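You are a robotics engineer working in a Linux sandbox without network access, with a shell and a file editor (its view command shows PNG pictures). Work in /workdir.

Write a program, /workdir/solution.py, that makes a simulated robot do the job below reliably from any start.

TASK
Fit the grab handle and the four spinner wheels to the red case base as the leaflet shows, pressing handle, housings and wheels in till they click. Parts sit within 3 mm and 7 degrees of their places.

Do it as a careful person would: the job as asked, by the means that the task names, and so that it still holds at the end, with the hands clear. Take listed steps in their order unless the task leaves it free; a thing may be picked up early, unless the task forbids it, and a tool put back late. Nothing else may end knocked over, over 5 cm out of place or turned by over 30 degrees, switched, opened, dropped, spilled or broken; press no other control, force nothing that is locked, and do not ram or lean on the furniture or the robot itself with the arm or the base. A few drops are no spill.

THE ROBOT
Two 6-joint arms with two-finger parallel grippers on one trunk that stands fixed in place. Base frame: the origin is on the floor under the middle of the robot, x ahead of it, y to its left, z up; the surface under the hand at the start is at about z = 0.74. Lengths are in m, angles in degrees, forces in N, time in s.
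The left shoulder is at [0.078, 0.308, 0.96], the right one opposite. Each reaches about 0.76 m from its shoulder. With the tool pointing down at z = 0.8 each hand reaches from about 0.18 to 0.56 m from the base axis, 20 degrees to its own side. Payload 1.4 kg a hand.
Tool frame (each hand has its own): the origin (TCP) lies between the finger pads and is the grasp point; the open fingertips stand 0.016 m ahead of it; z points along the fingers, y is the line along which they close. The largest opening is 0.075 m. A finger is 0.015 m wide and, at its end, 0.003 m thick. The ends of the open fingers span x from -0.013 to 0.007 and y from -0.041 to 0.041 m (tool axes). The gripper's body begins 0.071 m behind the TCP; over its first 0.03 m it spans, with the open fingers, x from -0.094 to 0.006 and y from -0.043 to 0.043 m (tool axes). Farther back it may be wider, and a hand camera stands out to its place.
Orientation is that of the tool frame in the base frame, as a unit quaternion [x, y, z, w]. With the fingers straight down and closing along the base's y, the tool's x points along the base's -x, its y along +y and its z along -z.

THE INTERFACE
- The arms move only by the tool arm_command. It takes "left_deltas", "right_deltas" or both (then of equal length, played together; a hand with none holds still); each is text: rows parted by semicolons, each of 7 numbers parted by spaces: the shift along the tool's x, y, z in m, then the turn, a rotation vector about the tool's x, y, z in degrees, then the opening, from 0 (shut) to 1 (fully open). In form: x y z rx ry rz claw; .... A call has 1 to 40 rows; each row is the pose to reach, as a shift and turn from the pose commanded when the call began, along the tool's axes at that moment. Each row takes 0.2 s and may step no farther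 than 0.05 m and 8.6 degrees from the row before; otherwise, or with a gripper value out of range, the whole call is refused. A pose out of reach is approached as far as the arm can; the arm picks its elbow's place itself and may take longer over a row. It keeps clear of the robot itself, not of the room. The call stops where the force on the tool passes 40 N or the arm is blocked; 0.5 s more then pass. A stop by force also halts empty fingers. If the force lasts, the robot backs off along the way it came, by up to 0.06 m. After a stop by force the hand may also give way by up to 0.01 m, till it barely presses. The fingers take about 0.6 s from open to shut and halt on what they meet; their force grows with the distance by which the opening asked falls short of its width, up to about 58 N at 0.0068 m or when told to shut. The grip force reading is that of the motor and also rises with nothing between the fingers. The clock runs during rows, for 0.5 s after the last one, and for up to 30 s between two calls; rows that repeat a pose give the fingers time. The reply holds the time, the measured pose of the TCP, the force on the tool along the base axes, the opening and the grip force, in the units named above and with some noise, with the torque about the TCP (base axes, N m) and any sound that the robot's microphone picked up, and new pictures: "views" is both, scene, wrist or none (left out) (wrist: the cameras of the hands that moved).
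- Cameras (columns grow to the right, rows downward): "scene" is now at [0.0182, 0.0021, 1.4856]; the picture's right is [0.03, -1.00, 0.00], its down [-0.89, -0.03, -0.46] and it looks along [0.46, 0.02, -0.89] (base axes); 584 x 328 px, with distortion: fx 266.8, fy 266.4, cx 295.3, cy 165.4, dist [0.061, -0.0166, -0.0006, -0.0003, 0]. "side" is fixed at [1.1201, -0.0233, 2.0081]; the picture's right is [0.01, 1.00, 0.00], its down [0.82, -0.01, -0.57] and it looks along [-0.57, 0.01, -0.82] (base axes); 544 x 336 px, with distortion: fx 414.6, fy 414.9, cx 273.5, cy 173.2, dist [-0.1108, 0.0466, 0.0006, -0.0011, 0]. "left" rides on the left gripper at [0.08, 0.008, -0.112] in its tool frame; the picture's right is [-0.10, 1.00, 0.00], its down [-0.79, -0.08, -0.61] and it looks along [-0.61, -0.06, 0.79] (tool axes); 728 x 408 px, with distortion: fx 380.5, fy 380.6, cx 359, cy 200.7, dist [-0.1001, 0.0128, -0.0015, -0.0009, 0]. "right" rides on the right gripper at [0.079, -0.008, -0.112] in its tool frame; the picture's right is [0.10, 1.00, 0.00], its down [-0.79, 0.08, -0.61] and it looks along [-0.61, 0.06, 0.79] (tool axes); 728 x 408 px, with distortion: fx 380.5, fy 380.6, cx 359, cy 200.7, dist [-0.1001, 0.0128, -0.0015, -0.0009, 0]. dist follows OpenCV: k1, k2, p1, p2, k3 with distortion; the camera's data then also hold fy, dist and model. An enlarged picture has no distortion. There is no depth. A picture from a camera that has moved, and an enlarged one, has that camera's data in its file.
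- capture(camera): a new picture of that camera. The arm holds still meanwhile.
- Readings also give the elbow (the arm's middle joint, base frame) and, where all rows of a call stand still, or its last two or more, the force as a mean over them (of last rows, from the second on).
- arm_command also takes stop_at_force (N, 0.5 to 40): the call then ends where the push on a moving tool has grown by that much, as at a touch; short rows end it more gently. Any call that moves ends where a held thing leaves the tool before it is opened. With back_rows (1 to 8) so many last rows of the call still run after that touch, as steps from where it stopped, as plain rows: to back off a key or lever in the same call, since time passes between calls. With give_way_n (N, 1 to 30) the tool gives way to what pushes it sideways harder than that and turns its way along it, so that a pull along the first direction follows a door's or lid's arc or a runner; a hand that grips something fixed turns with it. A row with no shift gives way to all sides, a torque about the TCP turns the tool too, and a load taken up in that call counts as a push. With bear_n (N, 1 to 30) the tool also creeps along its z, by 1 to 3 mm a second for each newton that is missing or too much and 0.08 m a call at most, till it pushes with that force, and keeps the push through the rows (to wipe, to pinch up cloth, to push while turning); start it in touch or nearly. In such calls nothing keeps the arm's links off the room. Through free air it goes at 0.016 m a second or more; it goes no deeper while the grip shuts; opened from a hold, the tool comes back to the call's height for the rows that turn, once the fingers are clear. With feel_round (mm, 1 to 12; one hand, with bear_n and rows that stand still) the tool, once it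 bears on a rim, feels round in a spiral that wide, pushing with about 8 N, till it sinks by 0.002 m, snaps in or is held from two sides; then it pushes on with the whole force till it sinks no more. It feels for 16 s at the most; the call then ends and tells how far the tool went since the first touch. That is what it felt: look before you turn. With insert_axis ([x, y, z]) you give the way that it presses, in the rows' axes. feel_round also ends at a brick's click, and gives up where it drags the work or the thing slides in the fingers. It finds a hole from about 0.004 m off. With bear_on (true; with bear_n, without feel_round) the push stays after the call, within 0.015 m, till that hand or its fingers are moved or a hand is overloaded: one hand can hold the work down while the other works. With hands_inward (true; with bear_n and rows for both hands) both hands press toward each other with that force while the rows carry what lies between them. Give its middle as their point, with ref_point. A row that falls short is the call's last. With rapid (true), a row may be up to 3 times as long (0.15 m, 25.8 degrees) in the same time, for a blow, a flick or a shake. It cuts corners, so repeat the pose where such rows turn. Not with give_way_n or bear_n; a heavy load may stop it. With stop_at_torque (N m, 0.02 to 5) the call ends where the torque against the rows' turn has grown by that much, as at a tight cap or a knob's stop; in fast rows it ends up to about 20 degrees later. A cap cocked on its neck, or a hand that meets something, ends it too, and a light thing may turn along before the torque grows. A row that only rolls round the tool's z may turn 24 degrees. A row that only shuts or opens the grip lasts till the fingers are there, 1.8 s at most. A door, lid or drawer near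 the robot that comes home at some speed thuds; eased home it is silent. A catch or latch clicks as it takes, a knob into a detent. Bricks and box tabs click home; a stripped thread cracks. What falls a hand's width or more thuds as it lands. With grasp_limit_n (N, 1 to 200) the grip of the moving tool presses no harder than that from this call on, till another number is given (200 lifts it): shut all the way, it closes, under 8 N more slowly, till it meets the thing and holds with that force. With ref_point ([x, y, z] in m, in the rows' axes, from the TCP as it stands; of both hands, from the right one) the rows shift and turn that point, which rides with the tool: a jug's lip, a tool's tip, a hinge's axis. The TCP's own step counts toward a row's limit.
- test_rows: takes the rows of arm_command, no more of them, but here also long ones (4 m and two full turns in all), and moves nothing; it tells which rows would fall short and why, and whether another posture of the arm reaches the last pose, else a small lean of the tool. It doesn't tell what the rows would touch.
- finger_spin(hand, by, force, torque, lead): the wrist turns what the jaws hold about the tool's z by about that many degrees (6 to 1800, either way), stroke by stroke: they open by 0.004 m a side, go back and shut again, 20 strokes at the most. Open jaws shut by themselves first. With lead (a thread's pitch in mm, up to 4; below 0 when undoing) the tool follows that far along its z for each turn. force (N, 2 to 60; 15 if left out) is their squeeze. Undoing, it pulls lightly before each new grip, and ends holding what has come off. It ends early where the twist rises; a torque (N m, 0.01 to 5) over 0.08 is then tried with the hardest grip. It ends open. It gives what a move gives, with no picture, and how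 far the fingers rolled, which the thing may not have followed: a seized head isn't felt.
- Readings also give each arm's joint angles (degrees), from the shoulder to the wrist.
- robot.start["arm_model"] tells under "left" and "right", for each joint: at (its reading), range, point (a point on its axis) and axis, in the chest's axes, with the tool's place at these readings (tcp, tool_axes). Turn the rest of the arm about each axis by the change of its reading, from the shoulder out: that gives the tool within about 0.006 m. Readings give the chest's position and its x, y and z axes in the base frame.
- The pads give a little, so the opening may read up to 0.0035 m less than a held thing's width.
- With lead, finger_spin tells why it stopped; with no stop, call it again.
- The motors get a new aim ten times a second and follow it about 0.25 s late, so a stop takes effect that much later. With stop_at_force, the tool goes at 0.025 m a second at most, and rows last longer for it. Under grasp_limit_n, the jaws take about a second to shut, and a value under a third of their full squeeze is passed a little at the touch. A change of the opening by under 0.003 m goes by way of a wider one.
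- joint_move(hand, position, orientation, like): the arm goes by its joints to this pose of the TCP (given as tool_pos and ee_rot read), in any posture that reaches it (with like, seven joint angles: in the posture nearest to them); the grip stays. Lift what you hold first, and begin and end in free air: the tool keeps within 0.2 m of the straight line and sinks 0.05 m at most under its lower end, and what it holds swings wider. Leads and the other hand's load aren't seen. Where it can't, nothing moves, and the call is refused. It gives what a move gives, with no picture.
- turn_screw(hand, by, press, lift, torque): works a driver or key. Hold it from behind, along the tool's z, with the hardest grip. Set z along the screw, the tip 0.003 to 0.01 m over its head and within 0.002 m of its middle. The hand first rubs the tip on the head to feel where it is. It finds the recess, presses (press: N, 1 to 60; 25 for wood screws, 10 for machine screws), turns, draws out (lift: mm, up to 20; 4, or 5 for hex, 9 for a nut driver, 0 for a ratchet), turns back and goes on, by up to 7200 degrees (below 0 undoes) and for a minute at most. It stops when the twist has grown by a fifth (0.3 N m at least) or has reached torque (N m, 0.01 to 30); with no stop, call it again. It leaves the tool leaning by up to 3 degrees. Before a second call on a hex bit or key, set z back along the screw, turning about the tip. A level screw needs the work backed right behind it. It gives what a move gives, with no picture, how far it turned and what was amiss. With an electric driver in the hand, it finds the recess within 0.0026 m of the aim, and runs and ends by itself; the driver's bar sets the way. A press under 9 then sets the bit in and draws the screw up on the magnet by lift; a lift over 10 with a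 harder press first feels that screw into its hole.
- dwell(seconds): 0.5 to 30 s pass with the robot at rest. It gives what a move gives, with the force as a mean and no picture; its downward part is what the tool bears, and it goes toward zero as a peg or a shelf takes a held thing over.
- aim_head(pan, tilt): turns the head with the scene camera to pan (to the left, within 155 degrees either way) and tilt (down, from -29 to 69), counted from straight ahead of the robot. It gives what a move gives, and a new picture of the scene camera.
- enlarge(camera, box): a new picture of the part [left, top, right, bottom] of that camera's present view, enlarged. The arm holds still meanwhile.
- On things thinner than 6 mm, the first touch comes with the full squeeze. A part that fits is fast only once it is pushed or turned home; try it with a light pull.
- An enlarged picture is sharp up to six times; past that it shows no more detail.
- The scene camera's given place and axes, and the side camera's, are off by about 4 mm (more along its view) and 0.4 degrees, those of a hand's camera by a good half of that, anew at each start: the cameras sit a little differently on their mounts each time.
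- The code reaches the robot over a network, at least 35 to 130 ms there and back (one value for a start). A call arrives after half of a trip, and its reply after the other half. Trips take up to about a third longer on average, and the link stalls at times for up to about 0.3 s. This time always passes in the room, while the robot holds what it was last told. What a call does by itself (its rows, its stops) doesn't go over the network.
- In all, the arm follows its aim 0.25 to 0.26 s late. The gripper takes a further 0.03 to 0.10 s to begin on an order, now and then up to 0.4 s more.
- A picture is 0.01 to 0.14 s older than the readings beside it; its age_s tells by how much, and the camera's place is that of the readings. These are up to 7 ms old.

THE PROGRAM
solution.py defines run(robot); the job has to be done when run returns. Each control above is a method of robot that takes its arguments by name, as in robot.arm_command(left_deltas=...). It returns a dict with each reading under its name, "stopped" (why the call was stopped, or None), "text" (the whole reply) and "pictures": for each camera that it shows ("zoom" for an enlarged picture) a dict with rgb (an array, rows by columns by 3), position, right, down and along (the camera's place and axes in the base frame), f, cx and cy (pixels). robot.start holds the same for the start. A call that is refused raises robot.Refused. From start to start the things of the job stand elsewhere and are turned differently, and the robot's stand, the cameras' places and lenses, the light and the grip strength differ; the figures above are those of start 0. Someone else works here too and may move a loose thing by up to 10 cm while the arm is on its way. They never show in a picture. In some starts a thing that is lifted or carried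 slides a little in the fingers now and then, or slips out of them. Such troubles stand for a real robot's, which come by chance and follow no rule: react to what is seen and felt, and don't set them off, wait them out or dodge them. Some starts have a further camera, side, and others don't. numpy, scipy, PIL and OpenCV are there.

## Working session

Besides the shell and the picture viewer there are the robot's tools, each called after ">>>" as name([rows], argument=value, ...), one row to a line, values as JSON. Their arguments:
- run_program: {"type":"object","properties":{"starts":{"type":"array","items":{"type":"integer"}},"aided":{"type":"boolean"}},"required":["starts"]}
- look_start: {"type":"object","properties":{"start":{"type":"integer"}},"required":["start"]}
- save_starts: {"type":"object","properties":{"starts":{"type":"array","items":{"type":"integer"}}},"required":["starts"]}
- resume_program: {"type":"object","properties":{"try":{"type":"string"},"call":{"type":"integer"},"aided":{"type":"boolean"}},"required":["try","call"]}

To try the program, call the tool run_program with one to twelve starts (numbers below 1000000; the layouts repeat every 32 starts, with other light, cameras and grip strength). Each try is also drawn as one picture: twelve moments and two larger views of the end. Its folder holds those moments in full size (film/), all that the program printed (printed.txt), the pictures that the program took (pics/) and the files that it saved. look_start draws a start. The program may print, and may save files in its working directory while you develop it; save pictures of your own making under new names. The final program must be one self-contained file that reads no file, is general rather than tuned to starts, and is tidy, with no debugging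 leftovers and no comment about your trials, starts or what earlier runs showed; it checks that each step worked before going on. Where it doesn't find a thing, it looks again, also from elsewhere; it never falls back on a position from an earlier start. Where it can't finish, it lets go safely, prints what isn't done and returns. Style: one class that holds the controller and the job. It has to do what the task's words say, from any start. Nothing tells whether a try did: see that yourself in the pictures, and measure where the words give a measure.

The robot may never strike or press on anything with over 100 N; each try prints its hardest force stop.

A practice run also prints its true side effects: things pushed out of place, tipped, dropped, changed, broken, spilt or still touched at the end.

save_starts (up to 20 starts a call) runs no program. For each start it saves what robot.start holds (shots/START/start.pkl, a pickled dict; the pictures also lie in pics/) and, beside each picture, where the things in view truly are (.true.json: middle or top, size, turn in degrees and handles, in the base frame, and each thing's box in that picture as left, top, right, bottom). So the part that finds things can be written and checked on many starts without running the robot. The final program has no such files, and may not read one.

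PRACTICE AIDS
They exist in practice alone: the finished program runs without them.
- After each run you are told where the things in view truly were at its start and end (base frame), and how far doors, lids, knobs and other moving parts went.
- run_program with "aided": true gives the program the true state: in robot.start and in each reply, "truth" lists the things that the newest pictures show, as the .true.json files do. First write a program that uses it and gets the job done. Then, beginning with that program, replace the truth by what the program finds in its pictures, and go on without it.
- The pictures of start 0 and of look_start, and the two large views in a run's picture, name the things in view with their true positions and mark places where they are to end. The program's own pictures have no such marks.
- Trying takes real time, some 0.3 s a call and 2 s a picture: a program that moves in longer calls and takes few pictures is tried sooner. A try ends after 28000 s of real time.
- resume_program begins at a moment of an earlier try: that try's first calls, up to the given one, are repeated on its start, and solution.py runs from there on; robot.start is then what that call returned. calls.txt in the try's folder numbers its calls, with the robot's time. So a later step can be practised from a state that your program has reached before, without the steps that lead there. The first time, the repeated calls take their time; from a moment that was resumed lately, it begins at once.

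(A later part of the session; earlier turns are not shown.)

```bash
cd /workdir; sed -n 560,1120p solution.py
```

```text
        samples = edge_samples(view, shape, T, screens)
        if len(samples.edge) < 12:
            return Record(pose=guess, information=np.zeros((6, 6)), support=0.0)
        pixels, normal, J = edge_lines(view, shape, T, samples)
        scatter = max(np.sqrt(np.mean(np.sum((J @ root) ** 2, axis=1))), 1e-3)
        wide = min(scatter, 30.0 if k == 0 else 4.0 if k < passes - 1 else 1.5)
        twists = chance.normal(size=(int(12 + 12 * wide), 6)) @ root.T * (wide / scatter)
        twists[0] = 0
        blurs = [b for b in (7.0, 4.0, 2.2) if b < 0.8 * wide] + [1.3, 0.9]
        strength, place = edge_evidence(view, pixels, normal, samples.colours, int(3 * wide + 5))
        twist, H, support = settle_on_edges(J, strength, place, twists, twist_to(T, guess), prior, blurs)
        T = nudge(T, twist)
    return Record(pose=T, information=H, support=support)


# ---------------------------------------------------------------- finding things in a picture

SURVEY_FOCUS = 850.0
SURE = 0.36
MOUNTING_PLATE = loft([oblong(z, 300, 850, 0, 5) for z in (820, 880)], DARK)
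PLATE_CORNER = MOUNTING_PLATE.hulls[0].max(axis=0)


def tiles_of(picture, field):
    """Boxes to enlarge that cover a field of view (left, top, right, bottom, over the focal length)."""
    size, centre = np.array(np.shape(picture['rgb'])[1::-1]), np.array([picture['cx'], picture['cy']])
    span = size * picture['f'] / SURVEY_FOCUS
    low = np.maximum(centre + picture['f'] * field[:2], 0)
    high = np.minimum(centre + picture['f'] * field[2:], size) - span
    return [np.rint([u, v, u + span[0], v + span[1]]).astype(int).tolist()
            for u, v in product(np.linspace(low[0], high[0], 3), (low[1], high[1]))]


def joined(tiles, field):
    """One picture of a field of view from pictures of its parts."""
    f = SURVEY_FOCUS
    centre, size = -f * field[:2], np.int32(f * (field[2:] - field[:2]))
    total, weight = np.zeros((size[1], size[0], 3), np.float32), np.zeros((size[1], size[0]), np.float32)
    for tile in tiles:
        rgb, k = np.float32(tile['rgb']), f / tile['f']
        M = np.c_[k * np.eye(2), centre - k * np.array([tile['cx'], tile['cy']])]
        fade = cv2.distanceTransform(np.pad(np.ones(np.subtract(rgb.shape[:2], 2), np.uint8), 1), cv2.DIST_L1, 3)
        rgb, fade = cv2.warpAffine(rgb, M, size), cv2.warpAffine(fade, M, size)
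        both = (fade > 1) & (weight > 1)
        gain = np.median(total[both, 1] / weight[both] / (rgb[both, 1] + 1e-3)) if both.any() else 1.0
        total += gain * rgb * fade[..., None]
        weight += fade
    rgb = np.uint8(np.clip(total / np.maximum(weight, 1e-3)[..., None] + 0.5, 0, 255))
    return {**tiles[0], 'rgb': rgb, 'f': f, 'fy': f, 'cx': centre[0], 'cy': centre[1]}


def colour_shares(rgb):
    """How well each pixel matches each colour, judged against the green of the table around it."""
    r, g, b = cv2.split(np.log(cv2.GaussianBlur(rgb.astype(np.float32), (0, 0), 0.7) + 8))
    redness, blueness = r - g, b - g
    lit = g > np.percentile(g[::4, ::4], 90) - 0.6
    table = lit & (redness < np.percentile(redness[lit][::7], 8) + 0.05)
    redness -= np.median(redness[table][::7])
    blueness -= np.median(blueness[table][::7])
    usual = np.median(g[table][::7])
    near = cv2.GaussianBlur(cv2.resize(np.float32(np.dstack([table * (g - usual), table])), None, fx=0.1, fy=0.1,
                                       interpolation=cv2.INTER_AREA), (0, 0), 4)
    light = g - usual - cv2.resize(near[..., 0] / (near[..., 1] + 0.02), g.shape[::-1])
    warm, yellow = ramp(redness, 0.35, 0.55), ramp(blueness, -0.05, -0.25)
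    dark = ramp(light, -0.55, -0.8) * (1 - warm)
    grey = ramp(redness, 0.04, 0.085) * (1 - warm - dark)
    cream = grey * ramp(blueness, 0.03, -0.02)
    steel = grey - cream + 0.7 * dark * ramp(light, -1.4, -1.1) * ramp(redness, 0.04, 0.1)
    return cv2.merge([dark, steel, warm * (1 - yellow), warm * yellow, cream, 1 - warm - dark - grey, np.ones_like(g)])


def opened(mask, size):
    disc = cv2.getStructuringElement(cv2.MORPH_ELLIPSE, (size, size))
    return cv2.morphologyEx(np.uint8(mask), cv2.MORPH_OPEN, disc) > 0


def widened(mask, size):
    return cv2.dilate(np.uint8(mask), np.ones((size, size), np.uint8)) > 0


def pixels_of(view, points):
    return project(view, apply(inv(view.pose), points))


def ground(view, pixels, z):
    """Where the sight through pixels meets a level."""
    ray = sight(view, pixels) @ view.pose[:3, :3].T
    return view.pose[:3, 3] + ray * (z - view.pose[2, 3]) / np.minimum(ray[..., 2:], -0.05)


def filled(outlines, size, corner=(0, 0)):
    """A mask of the convex hulls of some sets of pixels."""
    mask = np.zeros(size[::-1], np.uint8)
    for pixels in outlines:
        hull = cv2.convexHull(np.int32(np.rint(np.clip(pixels - corner, -9e3, 9e3) * 16)))
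        cv2.fillConvexPoly(mask, hull, 1, shift=4)
    return mask > 0


def silhouette(view, shape, T=np.eye(4)):
    return filled([project(view, apply(inv(view.pose) @ T, hull)) for hull in shape.hulls], view.size)


def blobs(mask, least):
    """The pixels of each patch of at least that area, the largest first."""
    _, labels, stats, _ = cv2.connectedComponentsWithStats(np.uint8(mask))
    for k in np.argsort(-stats[1:, 4]) + 1:
        x, y, w, h, area = stats[k]
        if area >= least:
            yield np.argwhere(labels[y:y + h, x:x + w] == k)[:, ::-1] + (x, y)


def prepare_search(view, foreground):
    """Adds what a search needs to a view: its colours, the table's extent, and what hides things from it.

    In view.taken are the pixels that can't be a thing yet to be found, in view.veiled those that may hide one.
    """
    view.colours = colour_shares(view.rgb)
    view.shown = view.colours[..., GREEN] > 0.5
    patches = [p for p in blobs(opened(view.shown, 7), 3000) if abs(ground(view, p.mean(axis=0), TABLE_Z)[1]) < 0.65]
    view.table = filled([np.vstack(patches)[::3]] if patches else [], view.size)
    view.taken = widened(foreground | silhouette(view, MOUNTING_PLATE), 9)
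    view.veiled, view.blocks = view.taken.copy(), []
    view.screens = [*view.screens, apply(inv(view.pose), MOUNTING_PLATE.faces)]


def account_for(view, kind, T):
    """Marks a thing as known in a view."""
    mask = widened(silhouette(view, kind.shape, T), 5)
    if kind in STANDS:
        view.taken |= mask & (view.colours[..., CREAM] > 0.5)
    else:
        view.taken |= mask & (view.colours[..., RED] > 0.5) if kind is BASE else mask
        view.veiled |= mask
    if kind is BASE or kind is LEAFLET:
        view.screens = [*view.screens, apply(inv(view.pose) @ T, kind.shape.faces)]
    view.shown |= mask
    view.blocks += [T] * (kind is BASE)


def own_colour(colours, kind):
    return np.minimum(colours[..., kind.colours].sum(axis=-1), 1)


def likely_poses(view, kind, merit, blob, level):
    """The rest poses on a level whose silhouettes gather the most merit about a patch, with their scores.

    The best for each way of resting come first; the spare ones are only worth trying if none of the others is sure.
    """
    height = level + apply(kind.rests[0, 0], kind.middle)[2]
    spot = ground(view, blob.mean(axis=0), height)
    rests = shifted(kind.rests.reshape(-1, 4, 4), (*spot[:2], level))
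    outlines = [project(view, apply(inv(view.pose) @ rests, hull)) for hull in kind.shape.hulls]
    corners = np.hstack(outlines).reshape(-1, 2)
    low, high = np.int32(corners.min(axis=0) - 4), np.int32(corners.max(axis=0) + 5)
    play = np.int32(np.ptp(blob, axis=0) / 2 + (high - low) / 6)
    k = 1 / np.ceil((high - low).max() / 110)
    shrink = partial(cv2.resize, dsize=None, fx=k, fy=k, interpolation=cv2.INTER_AREA)
    area, found = shrink(cv2.warpAffine(merit, np.c_[np.eye(2), play - low] * 1.0, high - low + 2 * play)), []
    for i, T in enumerate(rests):
        inside = filled([outline[i] for outline in outlines], high - low, low)
        stamp = shrink(np.float32(1.5 * inside - 0.5 * widened(inside, 7)))
        _, score, _, place = cv2.minMaxLoc(cv2.matchTemplate(area, stamp, cv2.TM_CCORR))
        shift = ground(view, blob.mean(axis=0) + np.divide(place, k) - play, height) - spot
        found.append(Record(kind=kind, score=score / k ** 2, pose=shifted(T, shift)))
    share = max(2, 2.5 * min(len(blob) / inside.sum(), 2.0) ** 2)
    scores = np.reshape([guess.score for guess in found], kind.rests.shape[:2])
    ranks = np.argsort(np.argsort(-scores)).ravel()
    order = [i for i in np.lexsort((-scores.ravel(), ranks > 0)) if ranks[i] < share + 4]
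    count = int(len(kind.rests) * (share + 1)) - 1
    return [Record(**vars(found[i]), spare=place >= count) for place, i in enumerate(order[:count + 10])]


def resting_spread(kind, T):
    if kind in PARTS:
        return level_spread(T, 3 * MM, 3 * MM, 5 * DEG, 6 * DEG)
    return level_spread(T, 9 * MM, 2 * MM, 0.5 * DEG, 4 * DEG)


def examine(view, kind, T):
    """Fits a thing near a pose. Its quality, from 0 to 1, tells how well edges and colour bear it out."""
    found = fit_shape(view, kind.shape, inv(view.pose) @ T, resting_spread(kind, T), view.screens)
    T = view.pose @ found.pose
    inside = silhouette(view, kind.shape, T)
    own, veiled = own_colour(view.colours[inside], kind) * ~view.taken[inside], view.veiled[inside]
    match = own.sum() / max(np.where(veiled, own, 1).sum(), 0.4 * len(own), 1)
    match *= kind is LEAFLET or view.table[inside].sum() > 0.7 * len(own)
    for base in view.blocks * (kind in PARTS):
        sunk = np.all(np.abs(apply(inv(base) @ T, kind.points[::20])) < (0.146, 0.091, 0.036), axis=1)
        match *= sunk.mean() < 0.2
    return Record(kind=kind, pose=T, quality=found.support * ramp(match, 0.2, 0.72),
                  in_sight=np.mean(~veiled) if len(own) else 0.0)


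def quality_of(fit):
    return fit.quality


def tumbled(view, fit):
    """Seeks a better fit for a part that may lean on something, by tipping it this way and that.

    With so many tries, only a sure fit counts.
    """
    chance, middle, best = np.random.default_rng(0), pose(p=fit.kind.middle), fit
    for angle in np.tile([25, 25, 70], 50) * DEG:
        if best.quality < 1.2 * SURE:
            T = best.pose @ middle @ pose(turn(angle * chance.normal(size=3))) @ inv(middle)
            best = max(best, examine(view, fit.kind, T), key=quality_of)
    return best if best.quality > SURE else fit


def set_down(view, kind, T, level):
    """The pose that looks the same from a view and touches the level."""
    ray = apply(T, kind.middle) - view.pose[:3, 3]
    return shifted(T, ray * (level - apply(T, np.vstack(kind.shape.hulls))[:, 2].min()) / ray[2])


def search(view, wanted, level_at, least=0.25):
    """Finds things on the table in a view; wanted holds one entry for each, all of much the same colour."""
    wanted, found, region = list(wanted), [], view.table.copy()
    scale = view.K[0, 0] / norm(ground(view, view.size / 2, TABLE_Z) - view.pose[:3, 3])
    while wanted:
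        kinds = {kind.name: kind for kind in wanted}.values()
        own = np.max([own_colour(view.colours, kind) for kind in kinds], axis=0) * ~view.taken
        merit, fits = np.float32(own - (1 - own) * np.where(view.veiled, 0.1, 1)), []
        for blob in blobs(opened((own > 0.75) & region, 5), 0.03 * (min(kind.size for kind in kinds) * scale) ** 2):
            level = level_at(view, blob.mean(axis=0))
            guesses = sorted((guess for kind in kinds for guess in likely_poses(view, kind, merit, blob, level)),
                             key=lambda guess: (guess.spare, -guess.score))
            best, bar = Record(quality=0), 0.75 * max(guess.score for guess in guesses)
            for guess in guesses:
                if guess.score >= bar and not (guess.spare and best.quality > SURE):
                    best = max(best, examine(view, guess.kind, guess.pose), key=quality_of)
            if 0.7 * least < best.quality < SURE and best.kind in PARTS:
                best = tumbled(view, best)
            if best.quality > least:
                best.pose = set_down(view, best.kind, best.pose, level)
                fits.append(best)
            else:
                region[blob[:, 1], blob[:, 0]] = False
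        count = len(found)
        for fit in sorted(fits, key=quality_of, reverse=True):
            if fit.kind in wanted and view.taken[silhouette(view, fit.kind.shape, fit.pose)].mean() < 0.65:
                wanted.remove(fit.kind)
                found.append(fit)
                account_for(view, fit.kind, fit.pose)
        if len(found) == count:
            break
    return found


def label_vote(view, base):
    """Above 0 where a view shows the label on the base's -y wall or none on its +y wall; below 0 for the reverse."""
    vote, (x, z) = 0.0, np.array(list(product(range(-110, 111, 4), (17, 20.5, 24)))).T
    for side in (1, -1):
        spots = apply(base, np.c_[x, np.full(len(x), -95 * side), z] * MM)
        facing = unit(view.pose[:3, 3] - spots.mean(axis=0)) @ base[:3, 1] * -side
        pixels = np.rint(pixels_of(view, spots)).astype(int)
        shown = np.all((pixels >= 0) & (pixels < view.size), axis=1)
        shown &= ~hidden(apply(inv(view.pose), spots), view.screens[0])
        label, wall = (view.rgb[pixels[use, 1], pixels[use, 0], 1]
                       for use in (shown & (np.abs(x) < 50), shown & (np.abs(x) > 62)))
        if facing > 0.15 and min(len(label), len(wall)) > 20:
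            contrast = np.percentile(label, 70) / max(np.percentile(wall, 70), 1)
            vote += side * facing * np.mean(shown) * (2 * ramp(contrast, 1.1, 1.6) - 1)
    return vote


# ---------------------------------------------------------------- room for the hand

CELL = 2.5 * MM
MAP_CORNER, MAP_CELLS = np.array([0.1, -0.75]), np.array([330, 600])
MAP_X, MAP_Y = MAP_CORNER[:, None, None] + CELL * (np.indices(MAP_CELLS) + 0.5)
MAP_PLACES = np.dstack([MAP_X, MAP_Y, np.full(MAP_CELLS, TABLE_Z)])
FROM_SHOULDER = np.hypot(MAP_X - 0.06, abs(MAP_Y) - 0.3)
LEVELS = np.r_[np.arange(0, 56), np.arange(56, 160, 5)]
BACK_OFF, HOVER = 0.025, 0.05
PARKED = {hand: np.radians([60 * side, -35, 110, 60, 0, 0]) for hand, side in SIDE.items()}


def hand_points(side):
    """Rows of place, radius and the way that the point goes with the opening; for the fingers and for the body."""
    depths, back, front, thick = np.transpose(FINGER)
    rungs = np.r_[16, 12, np.arange(6.6, -50, -7)]
    rim = [(np.interp(z, depths, edge), z) for edge in (back, front) for z in rungs] + [(1.5, 16)]
    fingers = [(x, way * (1 + share * (np.interp(z, depths, thick) + LEAST_PLAY / MM - 1)), z, 0, way)
               for (x, z), share, way in product(rim, (0, 0.5, 1), (1, -1))]
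    across = np.linspace(-94, 8, 7)
    rail = [(x, y, z, 0, 0) for x, y, z in product(across, np.linspace(-43, 43, 6), (-71, -101))
            if z == -71 or abs(y) == 43 or x in (-94, 8)]
    slides = [(x + 3, way * y, -58, 0, way) for x, y, way in product(across, (4, 30), (1, -1))]
    camera = [(x, side * y, z, 0, 0) for x, y, z in product((74, 89, 104), (-6, 22), (-138, -122, -106))]
    round_parts = [(x, 8 * side, -128, 10, 0) for x in (10, 30, 50)] + [(-44, 0, z, 31, 0) for z in (-110, -135)]
    return [np.array(rows) * (MM, MM, MM, MM, 1) for rows in (fingers, rail + slides + camera + round_parts)]


HAND_POINTS = {hand: hand_points(side) for hand, side in SIDE.items()}
GRIPPER_BODY = np.array(list(product((-94, 6), (-43, 43), (-71, -101)))) * MM
LINE_OF_SIGHT = np.linspace((25, 0, -20), (70, 0, -95), 7) * MM


def hand_spheres(hand, q, widths, root=np.eye(4)):
    """Where the fingers' points are, where the spheres of hand and forearm are, and their radii."""
    T, places, axes = arm_chain(hand, q)
    T = root @ T
    half_opening = (widths / 2 * T[:, :3, 1].T).T[:, None]
    fingers, body = (apply(T, rows[:, :3]) + half_opening * rows[:, 4:] for rows in HAND_POINTS[hand])
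    arm = np.stack([places[4], places[4] + 0.072 * axes[4], *np.linspace(places[3], places[2], 5)], axis=1)
    return fingers, np.hstack([body, apply(root, arm)]), np.r_[HAND_POINTS[hand][1][:, 3], 0.042, 0.04, [0.048] * 5]


def cells_of(points):
    return tuple(np.moveaxis(np.clip(((points[..., :2] - MAP_CORNER) / CELL).astype(int), 0, MAP_CELLS - 1), -1, 0))


def arm_mask(view, hand, q):
    """The pixels of a view that an arm may cover."""
    fingers, spheres, radii = hand_spheres(hand, q[None], np.array([FULL_OPENING]))
    T, places, _ = arm_chain(hand, q)
    body = spheres[0, radii < 0.04]
    ahead = apply(inv(T), body)[:, 0] > 0.009
    cube = 0.04 * np.array(list(product((-1, 1), repeat=3)))
    limbs = [np.vstack([a + cube, b + cube]) for a, b in zip(places[1:], places[2:])]
    outlines = [pixels_of(view, points) for points in (fingers[0], body[ahead], body[~ahead], *limbs)]
    return widened(filled(outlines, view.size), 25)


def table_map(view):
    """Which cells are table, and heights that are safe to assume for what a survey hasn't accounted for."""
    pixels = np.rint(pixels_of(view, MAP_PLACES)).astype(int)
    column, row = np.moveaxis(np.clip(pixels, 0, view.size - 1), -1, 0)
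    table = view.table[row, column] & (pixels[..., 0] == column) & (pixels[..., 1] == row)
    strange = opened(~view.shown & ~view.veiled & ~widened(~view.table, 25), 11)
    before_table = np.maximum.accumulate(table[::-1], axis=0)[::-1]
    heights = np.where(before_table, 0.1 * (table & strange[row, column]), 0.39)
    heights = np.where(FROM_SHOULDER < 0.36, np.minimum(heights, 0.1), heights)
    heights[np.all(np.abs(MAP_PLACES[..., :2]) < PLATE_CORNER[:2] + 10 * MM, axis=2)] = PLATE_CORNER[2] - TABLE_Z
    return table, np.float32(heights)


def relief(heights, things):
    """A map of heights over the table with things (kind and pose) added."""
    heights = heights.copy()
    for kind, T in things:
        points = apply(T, kind.points)
        np.maximum.at(heights, cells_of(points), points[:, 2] - TABLE_Z)
    return cv2.morphologyEx(heights, cv2.MORPH_CLOSE, np.ones((3, 3), np.uint8))


def distance_field(heights):
    """For each level over each cell, the distance to the nearest thing that stands on the table."""
    field = np.empty((len(LEVELS), *MAP_CELLS), np.float16)
    across, up = np.full(MAP_CELLS, 999, np.float32), np.zeros(MAP_CELLS, np.float32)
    for k, (level, step) in enumerate(zip(LEVELS, np.diff(LEVELS, prepend=0))):
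        flat = np.minimum(cv2.distanceTransform(np.uint8(heights <= (level + 0.1) * CELL), cv2.DIST_L2, 3), 999)
        up += step
        slant = cv2.magnitude(across, up)
        nearer = flat <= slant
        np.copyto(across, flat, where=nearer)
        np.copyto(up, 0, where=nearer)
        field[k] = np.minimum(flat, slant) * CELL
    return field


def clearance(field, points):
    level = np.searchsorted(LEVELS, np.maximum(points[..., 2] - TABLE_Z, 0) / CELL, 'right') - 1
    return np.float32(field[(level, *cells_of(points))])


def posture(room, hand, T):
    return joints_for(hand, inv(room.roots[hand]) @ T)


def hand_room(room, hand, q, widths):
    """The fingers' clearances, their height over the table, and the least clearance of all else."""
    fingers, spheres, radii = hand_spheres(hand, q, widths, room.roots[hand])
    body = np.minimum(clearance(room.field, spheres), spheres[..., 2] - TABLE_Z) - radii
    return clearance(room.field, fingers), fingers[..., 2].min(axis=1) - TABLE_Z, body.min(axis=1)


def plate_gap(room, hand, q):
    """How far the robot takes the gripper's body to be from its mounting plate. It won't go nearer than 30 mm."""
    corners = apply(tool_pose(hand, q - room.offsets[hand]), GRIPPER_BODY)
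    return norm(np.maximum(np.abs(corners) - PLATE_CORNER, 0), axis=2).min(axis=1)


def stance_risks(room, hand, poses, widths):
    """How risky it is to bring the tool to each pose and away again; infinite where it can't be done."""
    risks = np.full(len(poses), np.inf)
    tilt = np.arccos(np.clip(-poses[:, 2, 2], -1, 1))
    upright = np.flatnonzero((tilt < 80 * DEG) & (poses[:, 1, 3] * SIDE[hand] > -0.27) & (widths <= WIDEST_GRIP))
    for use in np.array_split(upright, len(upright) // 4000 + 1):
        back = backed(poses[use], BACK_OFF)
        q = posture(room, hand, np.array([poses[use], back, raised(poses[use], 0.035), raised(back, HOVER)]))
        slack = np.minimum(joint_room(q), 85 * DEG - np.abs(q[..., 4])).min(axis=0)
        elbow = q[:3, :, 2].min(axis=0)
        gap = plate_gap(room, hand, q[0])
        keep = (slack > 7 * DEG) & (elbow > STRETCHED + 2 * DEG) & (gap > 30 * MM)
        use, slack, elbow, gap, q = use[keep], slack[keep], elbow[keep], gap[keep], q[:, keep]
        fingers, height, body = hand_room(room, hand, q[0], widths[use])
        fingers_back, _, body_back = hand_room(room, hand, q[1], widths[use])
        fingers, body = np.minimum(fingers, fingers_back), np.minimum(body, body_back)
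        touching = np.sum(fingers == 0, axis=1)
        outlook = clearance(room.field, apply(poses[use], LINE_OF_SIGHT)).min(axis=1)
        risk = (5 * ramp(fingers.min(axis=1), 8 * MM, 0) ** 2 + 1.5 * touching + 8 * ramp(height, 4 * MM, -4 * MM) ** 2
                + 8 * ramp(body, 16 * MM, 0) ** 2 + 6 * ramp(gap, 38 * MM, 30 * MM) + 3 * ramp(outlook, 8 * MM, 0)
                + 5 * ramp(slack, 20 * DEG, 4 * DEG) ** 2 + 10 * ramp(elbow, 62 * DEG, STRETCHED) ** 2
                + (tilt[use] / (45 * DEG)) ** 2 + 8 * ramp(tilt[use], 57 * DEG, 80 * DEG))
        for mishap in room.mishaps:
            risk += 4 * np.exp(-np.sum(((poses[use] - mishap)[:, :3] / (0.6, 0.6, 0.6, 0.03)) ** 2, axis=(1, 2)))
        risks[use] = np.where((touching < 9) & (height > -4 * MM) & (body > 2 * MM), risk, np.inf)
    return risks


def route(room, hand, start, goal, width, load):
    """Postures from start to goal: the shortest way by the joints that keeps hand and load (points) well clear.

    The way may rise first and come down last, and the arm may draw in to swing round.
    """
    best, least = None, np.inf
    for first, last, drawn_in in product((0, 0.04, 0.09, 0.16), (0, 0.04, 0.09, 0.16), (False, True)):
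        stops = posture(room, hand, np.array([start, raised(start, first), raised(goal, last), goal]))
        swing = [np.r_[stop[0], PARKED[hand][1:]] for stop in stops[1:3] if drawn_in]
        stops = np.clip([*stops[:2], *swing, *stops[2:]], *JOINT_RANGE.T)
        q = paced(hand, stops[0], stops[np.r_[False, norm(np.diff(stops[:-1], axis=0), axis=1) > 1e-6, True]], 0.04)
        fine = paced(hand, stops[0], q, 0.015)
        fingers, height, body = hand_room(room, hand, fine, np.full(len(fine), width))
        carried = apply(room.roots[hand] @ tool_pose(hand, fine), load)
        carried = np.minimum(clearance(room.field, carried), carried[..., 2] - TABLE_Z)
        gaps = np.min([fingers.min(axis=1), height, body, carried.min(axis=1)], axis=0)
        cost = len(q) + 20 * np.sum(ramp(gaps, 0.035, 0) ** 3)
        if cost < least and gaps.min() >= min(4 * MM, gaps[0], gaps[-1]):
            best, least = q, cost
    return best


def table_margin(table):
    return cv2.distanceTransform(np.uint8(table), cv2.DIST_L2, 3) * CELL


def best_spots(merit, count=12):
    """The places of the highest merit on a map, well apart."""
    spots = []
    while len(spots) < count and merit.max() > 0:
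        spot = MAP_PLACES[np.unravel_index(merit.argmax(), merit.shape)]
        merit[np.hypot(MAP_X - spot[0], MAP_Y - spot[1]) < 0.1] = 0
        spots.append(spot)
    return np.reshape(spots, (-1, 3))


def free_spots(room):
    """Places on the table with room to set a part down."""
    gap = np.minimum(room.field[0], table_margin(room.table)) * ((MAP_X > 0.23) & (MAP_X < 0.6) & (abs(MAP_Y) < 0.48))
    return best_spots(np.where(gap > 0.042, np.minimum(gap, 0.075) - 0.04 * np.hypot(MAP_X - 0.36, MAP_Y), 0))


def search_spots(room, chance):
    """Places on the table to seek a lost part at: first where something unknown lies, then anywhere."""
    within_reach = room.table & (FROM_SHOULDER < 0.72)
    unknown = cv2.blur(np.float32(within_reach & (room.clutter > 0)), (17, 17))
    return best_spots(within_reach * (unknown + 0.1 * chance.random(MAP_CELLS)))


def free_shifts(room, kind, T, count=20):
    """Shifts by which a part can slide toward open table without meeting anything or nearing the edge."""
    points = apply(T, kind.points[::25])
    steps = rz(AROUND)[:, None, :, 0] * np.arange(0, 0.245, 0.01)[:, None]
    middles = points.mean(axis=0) + steps
    touching = np.mean(clearance(room.field, points + steps[:, :, None]) < 2 * MM, axis=2)
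    margin = table_margin(room.table)[cells_of(middles)]
    free = (touching < touching[0, 0] + 0.02) & (margin > min(margin[0, 0], 0.045) - 4 * MM)
    ends = np.minimum.accumulate(free, axis=1) & (np.arange(free.shape[1]) % 4 == 3)
    remoteness = np.hypot(middles[..., 0] - 0.4, middles[..., 1] / 2)
    merit = np.minimum(room.field[0][cells_of(middles)], 0.08) - 0.1 * remoteness
    return steps[ends][np.argsort(-merit[ends])[:count]]


# ---------------------------------------------------------------- choosing grips and stations

RELAY_RISK, PUSH_RISK, FAIR_RISK, HIGH_RISK = 3.0, 5.0, 6.0, 12.0
NO_PLAN = Record(risk=np.inf, way_in=np.inf)
MOST_SWIVEL = 35 * DEG
SKEWS = np.outer(np.radians([0, 20, -20, 35, -35, 50, -50, 62, -62]), Z_AXIS)
MOST_ODD_SKEW = np.radians([12, 12, 45])
FINGERTIPS, PUSH_OPENING = np.array([1.5, 0, 16]) * MM, 14 * MM
LEANS = np.array([rz(way) @ ry(tilt * DEG) @ rz(roll) @ ry(np.pi)
                  for tilt in (0, 15, 30, 45, 57) for way in AROUND[::2 if tilt else 24] for roll in AROUND])


def risk_of(plan):
    return plan.risk


def weigh(room, hands, stations, grips):
    """The risk for each pose of a part, each hand and each grip."""
    poses, widths = (stations[:, None] @ grips.poses).reshape(-1, 4, 4), np.tile(grips.widths, len(stations))
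    return np.stack([stance_risks(room, hand, poses, widths).reshape(len(stations), -1) for hand in hands], axis=1)


def least_risks(room, kind, poses):
    """The least risk of taking up a part, for each of some poses."""
    return np.min(weigh(room, SIDE, poses, kind.grips) + kind.grips.risks, axis=(1, 2))


def centre_of(kind, T):
    return apply(T, kind.points.mean(axis=0))


def pushing_stances(kind, T, way):
    """Tool poses with the fingertips just over the table and just behind a part that is to be pushed along a way."""
    points, rows = apply(T, kind.points), HAND_POINTS['left'][0]
    fingers = apply(pose(LEANS), rows[:, :3] + PUSH_OPENING / 2 * rows[:, 4:] * Y_AXIS - FINGERTIPS)
    height = points[:, 2].min() + 4 * MM - fingers[..., 2].min(axis=1)
    front = np.where(fingers[..., 2] + height[:, None] < points[:, 2].max(), fingers @ way, 0).max(axis=1)
    behind = np.min((points - centre_of(kind, T)) @ way) - front - 6 * MM
    tips = centre_of(kind, T) * (1, 1, 0) + np.outer(behind, way) + np.outer(height, Z_AXIS)
    return pose(LEANS, tips - LEANS @ FINGERTIPS)


def hovering(stance):
    """Where the tool waits over a stance; lower if the camera is underneath, so that the part stays in its view."""
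    return raised(backed(stance, BACK_OFF), HOVER * (1 + 0.5 * min(stance[2, 0], 0)))


def askew(poses, widths, skew):
    """Tool poses turned about their pads by a rotation vector (robot's axes), and the widths to open for.

    Fingers that shut from there turn the part on the table, till they hold it much as the grip was meant to.
    """
    wider = (widths + 22 * MM * np.sin(norm(skew))) / np.cos(norm(skew))
    return turned_about(poses, (poses @ PADS)[..., :3, 3], turn(skew)), wider


def by_sort(risks, grips):
    return np.minimum.reduceat(risks, np.flatnonzero(np.diff(grips.sorts, prepend=-1)), axis=-1)


def plan_ahead(room, grips, stations):
    """Fills in the risk that is still to come once a part rests at each station.

    Gives, for each hand and grip, the risk to come once the part is held that way.
    """
    risks = by_sort(weigh(room, SIDE, np.array([station.pose for station in stations]), grips), grips)
    final = np.array([station.final for station in stations])
    toll = np.array([station.toll for station in stations])
    onward = np.where(final, toll, np.inf)
    for _ in range(4):
        held = (risks + onward[:, None, None]).min(axis=0)
        onward = toll + np.where(final, 0, (risks + by_sort(grips.risks, grips) + held).min(axis=(1, 2)))
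    for station, risk in zip(stations, onward):
        station.onward = risk
    return held[:, grips.sorts]


def table_stations(kind, spots):
    """Ways to set a part down between two grips."""
    return [Record(pose=shifted(rest, spot), seat=None, final=False, toll=RELAY_RISK + 1.5 * min(k, 2))
            for k, rests in enumerate(kind.rests[:3]) for rest in rests[::2] for spot in spots]


# ---------------------------------------------------------------- the controller and the job
```

```bash
cd /workdir; sed -n 1120,1600p solution.py
```

```text
# ---------------------------------------------------------------- the controller and the job

HEAD_AIM, HEAD_FIELD = np.array([0.0, 56.0]), np.array([-1, -0.31, 0.9, 0.45])
WRIST_BOX = [100, 0, 620, 292]
WRIST_CAMERA = {hand: pose(rz((90 + 5.62 * side) * DEG) @ rx(-37.74 * DEG), (0.08, 0.008 * side, -0.112))
                for hand, side in SIDE.items()}
STIFFNESS = np.array([80, 80, 80, 10, 10, 10.0])
FRICTION_LAG = np.radians([0.3, 0.7, 0.45, 0.45, 0.45, 0.45])
STICK_SLIP = np.radians([0.15, 0.2, 0.25, 0.13, 0.12, 0.1])

# The filter's state has rows of six: the base's twist, then for each arm its joints' offsets, gains and play,
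# the twists of its root and its camera, and a drift of the tool that fades as the arm moves on.
ARM_ROWS = {'left': slice(1, 7), 'right': slice(7, 13)}
ARM_SCATTER = np.array([[2 * DEG] * 6, [0.012] * 6, np.radians([0.2, 0.03, 0.03, 0.03, 0.1, 0.1]),
                        [7 * MM] * 3 + [0.6 * DEG] * 3, [2 * MM, 2 * MM, 3.5 * MM] + [0.25 * DEG] * 3,
                        [0.8 * MM] * 3 + [0.2 * DEG] * 3])
MID_JOINTS = np.radians([0, 25, 90, 55, 0, 0])
MID_TABLE = pose(p=(0.4, 0, 0.8))

BASE_OUTLOOKS = ((-40, 0, 0.36), (0, 20, 0.3), (-75, 10, 0.3), (-20, 5, 0.3), (-55, 20, 0.33), (10, 0, 0.33))
SWINGS = np.radians(np.arange(-105, 106, 15))
MOST_MOVES, MOST_SETBACKS_IN_A_ROW = 110, 14


def require(condition, trouble):
    """Breaks off the present move; the job goes on from a new survey."""
    if not condition:
        raise RuntimeError(trouble)


def looking_at(hand, target, yaw, tilt, distance):
    """The tool pose that has a target in the middle of the wrist view; yaw counts toward the hand's own side."""
    R, mount = rz(yaw * SIDE[hand] * DEG) @ ry(np.pi - tilt * DEG), WRIST_CAMERA[hand]
    return pose(R, target - R @ apply(mount, distance * rx(14 * DEG)[:, 2]))


class Assembler:
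    def __init__(self, robot):
        self.robot = robot
        self.troubles = (RuntimeError, ValueError, robot.Refused)
        self.reading = robot.start
        self.aim = {hand: self.joints(hand) for hand in SIDE}
        self.opening = {hand: FULL_OPENING for hand in SIDE}
        self.lag = {hand: np.array([-FRICTION_LAG, FRICTION_LAG]) for hand in SIDE}
        self.state = np.zeros((13, 6))
        self.cover = np.diag(np.vstack([np.zeros(6), ARM_SCATTER, ARM_SCATTER]).ravel() ** 2)
        self.last_look = dict(self.aim)
        self.head_aim, self.tiles = None, []
        self.base_origin = None
        self.label = 0.0
        self.things = []
        self.clicks = np.zeros(len(STACK_PLACES), int)
        self.swivels = np.zeros(len(STACK_PLACES))
        self.held = None
        self.stance = None
        self.rescues = 8
        self.setbacks = 0
        self.detours = 0
        self.chance = np.random.default_rng(0)
        self.maps = {}
        self.room = Record(field=None, roots=None, offsets=None, table=None, clutter=None, mishaps=[])

    # ------------------------------------------------------------ readings and the arms' true places

    def call(self, control, **arguments):
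        reply = getattr(self.robot, control)(**arguments)
        if 'left_tool_pos' in reply:
            self.reading = reply
        self.count_clicks(str(reply.get('heard')))
        return reply

    def count_clicks(self, heard):
        """Books catches that snap in or pop out to the stack that a hand is nearest to."""
        snaps, pops = heard.count('snap'), heard.count('pop')
        if (snaps or pops) and self.base_origin is not None:
            stack = stack_of(min((inv(self.base()) @ self.tool(hand) for hand in SIDE), key=lambda T: norm(T[:3, 3])))
            self.clicks[stack] = max(self.clicks[stack] + snaps - pops, 0)
            if snaps and self.held:
                self.held.fast_on = self.held.item.kind.seats[stack % self.held.item.kind.count]

    def joints(self, hand):
        """The joint readings, sharpened by the finer reading of the tool's place."""
        a, side = self.reading[hand + '_joint angles'], SIDE[hand]
        q = np.radians([-side * a[0], a[1], a[3], a[4], side * (a[5] - 90), -side * a[6]])
        J, miss = jacobian(hand, q, np.zeros(3))[:3], self.reading[hand + '_tool_pos'] - tool_pose(hand, q)[:3, 3]
        return q + J.T @ np.linalg.solve(J @ J.T + 0.002 * np.eye(3), miss)

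    def links(self, hand, state=None):
        """The joint readings, less the play that each joint has taken up on its last way."""
        q, play = self.joints(hand), (self.state if state is None else state)[ARM_ROWS[hand]][2]
        return q - play * np.tanh((self.aim[hand] - q) / (0.15 * DEG))

    def tool(self, hand, state=None):
        offset, gain, *_, drift = (self.state if state is None else state)[ARM_ROWS[hand]]
        q = self.links(hand, state)
        return nudge(self.root(hand, state) @ tool_pose(hand, q + offset + gain * (q - MID_JOINTS)), drift)

    def root(self, hand, state=None):
        return nudge(MID_TABLE, (self.state if state is None else state)[ARM_ROWS[hand]][3]) @ inv(MID_TABLE)

    def mount(self, hand, state=None):
        return nudge(WRIST_CAMERA[hand], (self.state if state is None else state)[ARM_ROWS[hand]][4])

    def camera(self, hand, state=None):
        return self.tool(hand, state) @ self.mount(hand, state)

    def base(self, state=None):
        return nudge(self.base_origin, (self.state if state is None else state)[0])

    def readings_at(self, hand, q):
        """What the joints read, play aside, when they truly stand at some angles."""
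        offset, gain = self.state[ARM_ROWS[hand]][:2]
        return (q - offset + gain * MID_JOINTS) / (1 + gain)

    def solve(self, hand, T):
        """The joint readings at which the tool truly stands at T."""
        drift = nudge(np.eye(4), self.state[ARM_ROWS[hand]][5])
        return self.readings_at(hand, joints_for(hand, inv(self.root(hand)) @ T @ inv(drift)))

    # ------------------------------------------------------------ moving

    def send(self, hand, aims, **options):
        """Commands a row of joint aims."""
        while len(aims):
            twists = twist_to(tool_pose(hand, self.aim[hand]), tool_pose(hand, aims[:40]))
            twists = twists[np.maximum.accumulate(norm(twists[:, 3:], axis=1)) < 150 * DEG]
            rows = np.c_[twists[:, :3], twists[:, 3:] / DEG, np.full(len(twists), self.opening[hand] / FULL_OPENING)]
            text = ';'.join(' '.join(f'{value:.6f}' for value in row) for row in rows)
            reply = self.call('arm_command', views='none', **{hand + '_deltas': text}, **options)
            stop = 'out of reach' if 'out of reach' in reply['text'] else reply['stopped']
            self.aim[hand], aims = self.joints(hand) if stop else aims[len(rows) - 1], aims[len(rows):]
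            require(not stop, f'the {hand} arm stopped: {stop}')

    def fix_aim(self, hand):
        """Makes the commanded pose known again, by commanding the present one. Only in free air."""
        T = tool_pose(hand, self.joints(hand))
        with suppress(self.robot.Refused):
            q = self.joints(hand)
            self.call('joint_move', hand=hand, position=T[:3, 3].tolist(), like=self.reading[hand + '_joint angles'],
                      orientation=Rotation.from_matrix(T[:3, :3]).as_quat().tolist())
            self.aim[hand] = q

    def follow(self, hand, goals):
        """Leads the joints through goals, making up for their friction and play; a joint with no way to go rests."""
        leads = self.lag[hand] + np.outer((-1, 1), self.state[ARM_ROWS[hand]][2])
        first = at = self.links(hand)
        aim, aims, way = self.aim[hand], [], np.zeros(6)
        for goal in np.clip(goals, *(JOINT_RANGE + (2 * DEG, -2 * DEG)).T):
            goes = np.abs(goal - at) > 0.04 * DEG
            way = np.where(goes, np.sign(goal - at), way)
            aim, at = np.where(goes, goal + np.where(way > 0, leads[1], leads[0]), aim), np.where(goes, goal, at)
            aims.append(aim)
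        self.send(hand, paced(hand, self.aim[hand], aims))
        lag = self.aim[hand] - self.joints(hand)
        learnt = ((at - first) * way > 1.5 * DEG) & (np.abs(lag) < 3 * FRICTION_LAG)
        self.lag[hand] += 0.25 * (learnt & (way == [[-1], [1]])) * (lag - self.lag[hand])

    def glide(self, hand, *poses, pace=0.015):
        """Moves the tool in straight lines through some poses."""
        steps = [straight_line(A, B, pace) for A, B in zip([self.tool(hand), *poses], poses)]
        self.follow(hand, self.solve(hand, np.vstack(steps)))

    def travel(self, hand, goal):
        """Moves the tool to a pose by the joints, over whatever is in the way."""
        load = apply(self.held.grip, self.held.item.kind.points[::60]) if self.holds(hand) else np.zeros((1, 3))
        way = route(self.map_room(), hand, self.tool(hand), goal, self.reading[hand + '_width'], load)
        require(way is not None, f'no free way for the {hand} arm')
        self.follow(hand, self.readings_at(hand, way))

    def set_opening(self, hand, opening, **options):
        self.opening[hand] = min(opening, FULL_OPENING)
        self.send(hand, self.aim[hand][None], **options)

    def trim(self, hand, T, point, slack, tries=4):
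        """Small steps of as few joints as will do, till a point of the tool is as near its goal as slack allows.

        slack is the covariance of the errors that may stay, in the robot's axes. Gives the error in those terms.
        """
        weight, last = np.linalg.cholesky(inv(slack)).T, np.inf
        for attempt in range(tries + 1):
            now = self.tool(hand)
            error = weight @ np.r_[apply(T, point) - apply(now, point), rotvec(T[:3, :3] @ now[:3, :3].T)]
            J = weight @ jacobian(hand, self.joints(hand), point)
            steps = [use * (np.linalg.pinv(J * use) @ error) for use in product((0, 1), repeat=6)]
            step = min(steps, key=lambda s: np.sum((error - J @ s) ** 2) + np.sum((J * STICK_SLIP * (s != 0)) ** 2))
            blocked = norm(error) > max(3, 0.75 * last) and last > 3
            if norm(error) < 1 or attempt == tries or blocked or not step.any():
                return norm(error)
            last = norm(error)
            self.follow(hand, (self.links(hand) + step)[None])

    def press(self, hand, point, force):
        """Aims the soft joints so that a point of the tool bears down with a force."""
        q = self.joints(hand)
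        bend = -force * jacobian(hand, q, point)[2] / STIFFNESS
        aim = q + bend + np.tanh(bend / FRICTION_LAG) * FRICTION_LAG
        self.send(hand, np.vstack([joint_line(hand, self.aim[hand], aim, 0.01), aim]))

    def ease(self, hand):
        """Takes the strain off the joints; a stop on the way does that too."""
        with suppress(RuntimeError):
            self.send(hand, joint_line(hand, self.aim[hand], self.joints(hand), 0.015))

    # ------------------------------------------------------------ seeing with a hand's camera

    def wrist_view(self, hand):
        view = make_view(self.call('enlarge', camera=hand, box=WRIST_BOX)['pictures']['zoom'])
        q = self.joints(hand)
        kept = 0.97 * np.exp(-norm(q - self.last_look[hand]) / (25 * DEG))
        self.last_look[hand] = q
        drift = np.arange(6) + 6 * (ARM_ROWS[hand].stop - 1)
        self.state.ravel()[drift] *= kept
        self.cover[drift] *= kept
        self.cover[:, drift] *= kept
        self.cover[drift, drift] += (1 - kept ** 2) * ARM_SCATTER[5] ** 2
        view.hand, view.pose = hand, self.camera(hand)
        view.fingers = finger_shape(self.reading[hand + '_width'], pad=1.0)
        view.screens = [apply(inv(self.mount(hand)), view.fingers.faces)]
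        return view

    def forecast(self, predict):
        """A pose that depends on the filter's state, its derivative and its covariance."""
        T = predict(self.state)
        steps = 1e-5 * np.eye(self.state.size).reshape(-1, *self.state.shape)
        J = 1e5 * twist_to(T, np.array([predict(self.state + step) for step in steps])).T
        return T, J, J @ self.cover @ J.T + spread(0.1 * MM, 0.03 * DEG)

    def learn(self, view, shape, predict, least, guesses=1):
        """Fits a shape about where the filter expects it in a view; updates the filter if the fit has that support."""
        before = self.state
        T, J, cover = self.forecast(predict)
        for twist in [np.zeros(6), *np.random.default_rng(0).multivariate_normal(np.zeros(6), 2 * cover, guesses - 1)]:
            found = fit_shape(view, shape, nudge(T, twist), cover, view.screens, passes=4)
            if found.support >= least:
                break
        else:
            return False
        for _ in range(2):
            gain = self.cover @ J.T @ inv(cover)
            self.state = before + (gain @ (twist_to(T, found.pose) + J @ (self.state - before).ravel())).reshape(-1, 6)
            T, J, cover = self.forecast(predict)
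        gain = self.cover @ J.T @ inv(cover)
        self.cover = self.cover - gain @ (cover - inv(inv(cover) + found.information)) @ gain.T
        view.pose = self.camera(view.hand)
        return True

    def see_fingers(self, view):
        bare = Record(**{**vars(view), 'screens': []})
        return self.learn(bare, finger_shape(self.reading[view.hand + '_width']),
                          lambda state: inv(self.mount(view.hand, state)), 0.5)

    def loosen_base(self, shift):
        self.cover[:6, :6] += np.diag([shift, shift, 0, 0, 0, shift / 0.2]) ** 2

    def work(self, leaving=None):
        """The shape of the base with the parts on it, or with all but one."""
        parts = [moved(item.kind.shape, self.seat_of(item)) for item in self.seated() if item is not leaving]
        return solid(BASE.shape, *parts)

    def see_base(self, view, guesses=1):
        return self.learn(view, self.work(), lambda state: inv(self.camera(view.hand, state)) @ self.base(state),
                          0.38, guesses)

    def see_held(self, view):
        """Measures how the held part sits in the fingers, between which it may have slid or swung."""
        shape, mount = self.held.item.kind.shape, self.mount(view.hand)
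        screens = [*view.screens, apply(inv(view.pose) @ self.base(), self.work().faces)]

        def fit(grip, shift, swing, passes):
            cover = spread((shift, 0.6 * shift, shift), (1.5 * DEG, swing, 1.5 * DEG), inv(grip) @ PADS)
            return fit_shape(view, shape, inv(mount) @ grip, cover, screens, passes)
        found = fit(self.held.grip, 1.2 * MM, 2 * DEG, 4)
        swung, twisted = (PADS @ pose(turns) @ inv(PADS) @ self.held.grip for turns in (ry(SWINGS), rz(SWINGS / 2)))
        rolled = (swung[2:-2, None] @ pose(rz(AROUND[::2]))).reshape(-1, 4, 4)
        for grips in (swung, twisted, rolled)[:2 + (self.held.item.kind is FORK)]:
            if found.support < 0.85 * max(self.held.support, 0.45):
                best = max((fit(grip, 4 * MM, 8 * DEG, 3) for grip in grips), key=lambda other: other.support)
                best = fit(mount @ best.pose, 1.2 * MM, 2 * DEG, 4)
                found = best if best.support > 1.12 * found.support else found
        self.held.support = found.support * (found.support > 0.33)
        if self.held.support:
            self.held.grip = mount @ found.pose
            view.screens = [*view.screens, apply(found.pose, shape.faces)]

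    def see_steady(self, hand):
        """A view in which the held part sits much as it did before."""
        view, before = self.wrist_view(hand), self.held.grip
        self.see_held(view)
        slid, name = twist_to(before, self.held.grip), self.held.item.kind.name
        require(self.held.support, f'can\'t make out the {name} in the hand')
        require(norm(slid[:3]) < 7 * MM and norm(slid[3:]) < 10 * DEG, f'the {name} slid in the fingers')
        return view

    def see_work(self, hand):
        """One look at the held part and the base together. From some sides the base is out of the picture."""
        view = self.see_steady(hand)
        self.loosen_base(0.2 * MM)
        if len(edge_samples(view, self.work(), inv(view.pose) @ self.base(), view.screens).edge) > 90:
            self.find_base(view)

    def find_base(self, view):
        """Fits the base; if need be, with more doubt about the arm's joints and the base's place."""
        offsets = np.arange(6) + 6 * ARM_ROWS[view.hand].start
        for doubt in (1, 2):
            if self.see_base(view):
                return
            self.cover[offsets, offsets] += (0.4 * doubt * DEG) ** 2
            self.loosen_base(3 * doubt * MM)
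        require(self.see_base(view, 8), 'the base isn\'t where it was')

    def see_part(self, view, item, T, cover):
        """The pose of a part that should be near T, and the support for it."""
        others = [apply(inv(view.pose) @ self.place(other), other.kind.shape.faces) for other in self.things
                  if other is not item and other.kind is not LEAFLET]
        found = fit_shape(view, item.kind.shape, inv(view.pose) @ T, cover, [*view.screens, *others], passes=4)
        return Record(pose=view.pose @ found.pose, support=found.support)

    # ------------------------------------------------------------ what is where

    def seated(self, stack=None):
        """The parts on the base, or on one of its stacks, from the bottom up."""
        parts = [item for item in self.things if item.seat is not None and stack in (None, stack_of(item.seat))]
        return sorted(parts, key=lambda item: item.seat[2, 3])

    def loose(self):
        return [item for item in self.things if item.kind in PARTS and item.seat is None]

    def swivel_of(self, item):
        return self.swivels[stack_of(item.seat)] * (item.kind in SWIVELLING)

    def seat_of(self, item):
        return swivelled(item.seat, self.swivel_of(item))

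    def note_swivel(self, item, yaw):
        if item.kind in SWIVELLING:
            self.swivels[stack_of(item.seat)] = (yaw + np.pi) % (2 * np.pi) - np.pi

    def place(self, item):
        return item.pose if item.seat is None else self.base() @ self.seat_of(item)

    def placed(self, wanted=lambda item: True):
        """The kinds and poses of all things, or of some."""
        return [(item.kind, self.place(item)) for item in self.things if wanted(item)]

    def clicks_owed(self, stack):
        return sum(item.kind.clicks for item in self.seated(stack)) - self.clicks[stack]

    def fitted(self, item):
        """Whether a part needs no more work. The top part of a stack answers for those under it."""
        if item.seat is None:
            return False
        stack = stack_of(item.seat)
        home = self.clicks_owed(stack) <= 0 and abs(self.swivel_of(item)) < 4 * DEG
        return home or item is not self.seated(stack)[-1]

    def left_to_fit(self, kind):
        return kind.count - sum(item.kind is kind and self.fitted(item) for item in self.things)

    def missing(self, kind):
        items = self.things + ([self.held.item] if self.held else [])
        return kind.count - sum(item.kind is kind for item in items)

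    def forget(self, item):
        self.things = [other for other in self.things if other is not item]

    def holds(self, hand):
        return self.held is not None and self.held.hand == hand

    # ------------------------------------------------------------ surveying the table

    def park(self, hand):
        if self.room.field is None:
            self.follow(hand, joint_line(hand, self.joints(hand), PARKED[hand], 0.04))
        elif self.holds(hand):
            self.travel(hand, pose(ry(np.pi), (0.34, 0.36 * SIDE[hand], 0.89)))
        elif norm(self.joints(hand) - PARKED[hand]) > 12 * DEG:
            self.travel(hand, tool_pose(hand, PARKED[hand]))
            self.fix_aim(hand)

    def head_view(self):
        """The table as the head sees it; from another angle each time while the base is lost."""
        aim = HEAD_AIM + (self.chance.uniform((-15, -6), (15, 6)) if self.tiles and self.missing(BASE) else 0)
        if not np.array_equal(aim, self.head_aim):
            picture = self.call('aim_head', pan=float(aim[0]), tilt=float(aim[1]))['pictures']['scene']
            self.head_aim, self.tiles = aim, tiles_of(picture, HEAD_FIELD)
        pictures = [self.call('enlarge', camera='scene', box=box)['pictures']['zoom'] for box in self.tiles]
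        view = make_view(joined(pictures, HEAD_FIELD))
        prepare_search(view, np.any([arm_mask(view, hand, self.joints(hand)) for hand in SIDE], axis=0))
        return view

    def level_under(self, point):
        """The height of what a part at a point rests on."""
        return TABLE_Z + max((item.kind.top for item in self.things if covers(item, point)), default=0)

    def level_at(self, view, pixel):
        """The height of what a part that shows at a pixel rests on: the table, if it can be there."""
        level = self.level_under(ground(view, pixel, TABLE_Z + 17 * MM))
        return self.level_under(ground(view, pixel, level + 12 * MM))

    def track(self, view, kinds):
        """Checks that the loose things of some kinds are still in their places, and looks for those that aren't."""
        for item in [item for item in self.things if item.kind in kinds and item.seat is None]:
            fit = examine(view, item.kind, item.pose)
            if fit.quality > max(0.2, 0.7 * item.quality) and fit.in_sight > 0.5:
                level = self.level_under(apply(item.pose, item.kind.middle)) if item.kind in PARTS else TABLE_Z
                item.pose, item.quality = set_down(view, item.kind, fit.pose, level), fit.quality
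            elif fit.in_sight > 0.5:
                self.forget(item)
                continue
            account_for(view, item.kind, item.pose)
        self.find(view, kinds)

    def find(self, view, kinds):
        wanted = [kind for kind in kinds for _ in range(self.missing(kind))]
        for fit in search(view, wanted, self.level_at if kinds[0] in PARTS else lambda *_: TABLE_Z):
            self.things.append(Record(kind=fit.kind, pose=fit.pose, quality=fit.quality, seat=None))

    def shows_seated(self, view, base, item, swivels):
        """Whether the head's view shows a part on its seat at one of some swivels; the base's pose is the view's."""
        screens, fits = [apply(base, self.work(leaving=item).faces)], []
        for swivel in swivels if item.kind in SWIVELLING else [0]:
            T = swivelled(item.seat, swivel)
            cover = level_spread(T, 0.7 * MM, 1.5 * MM, 1 * DEG, 4 * DEG)
            found = fit_shape(view, item.kind.shape, base @ T, cover, screens)
            fits.append((found.support, swivel + yaw_between(T, inv(base) @ found.pose)))
        support, swivel = max(fits)
        if support > 0.28 and abs(swivel - self.swivel_of(item)) > (4.5 if item.kind is WHEEL else 9) * DEG:
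            self.note_swivel(item, swivel)
        return support > 0.28

    def audit(self, view):
        """Checks that the top part of each stack is still there, and whether a missing part sits on it."""
        cover = resting_spread(BASE, self.base_origin)
        base = fit_shape(view, self.work(), inv(view.pose) @ self.base_origin, cover, view.screens)
        for stack, kinds in enumerate(STACK_KINDS):
            column = pixels_of(view, apply(self.base_origin, STACK_PLACES[stack] + np.outer((0, 0.07), Z_AXIS)))
            if base.support < 0.28 or view.veiled[widened(filled([column], view.size), 41)].any():
                continue
            parts, shows = self.seated(stack), partial(self.shows_seated, view, base.pose)
            if parts and not (shows(parts[-1], [self.swivel_of(parts[-1])]) or shows(parts[-1], AROUND)):
                self.forget(parts[-1])
            elif len(parts) < len(kinds) and self.missing(kinds[len(parts)]):
                seat = kinds[len(parts)].seats[stack % 4]
                item = Record(kind=kinds[len(parts)], pose=self.base() @ seat, quality=0.0, seat=seat)
                if shows(item, AROUND):
                    self.things.append(item)

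    def note_base(self):
        """Takes the base's place from the survey, keeping its front and what the filter has learnt."""
        require(not self.missing(BASE), 'can\'t find the base')
        T = next(item.pose for item in self.things if item.kind is BASE)
        T = pose(rz(np.arctan2(T[1, 0], T[0, 0])), (*T[:2, 3], TABLE_Z))
        if self.base_origin is None:
            self.base_origin = T
        T = T @ pose(rz(np.pi * (T[:3, 0] @ self.base_origin[:3, 0] < 0)))
        moved_by = norm(twist_to(self.base_origin, T) * (1, 1, 1, 0.2, 0.2, 0.2))
        if moved_by > 2 * MM:
            self.base_origin = T
            self.loosen_base(min(moved_by, 3 * MM))

    def survey(self):
        for hand in SIDE:
            self.park(hand)
        view = self.head_view()
        if self.seated():
            self.audit(view)
        bare = view.screens
        for item in self.seated():
            T = self.base_origin @ self.seat_of(item)
            account_for(view, item.kind, T)
            view.screens = [*view.screens, apply(inv(view.pose) @ T, item.kind.shape.faces)]
        self.track(view, [BASE])
        self.note_base()
        view.screens = [*bare, view.screens[-1]]
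        for kinds in ([LEAFLET], STANDS, [HANDLE, HOUSING, WHEEL], [FORK]):
            self.track(view, kinds)
        self.room.table, self.room.clutter = table_map(view)
        self.maps = {}
        self.map_room()
        return view
```

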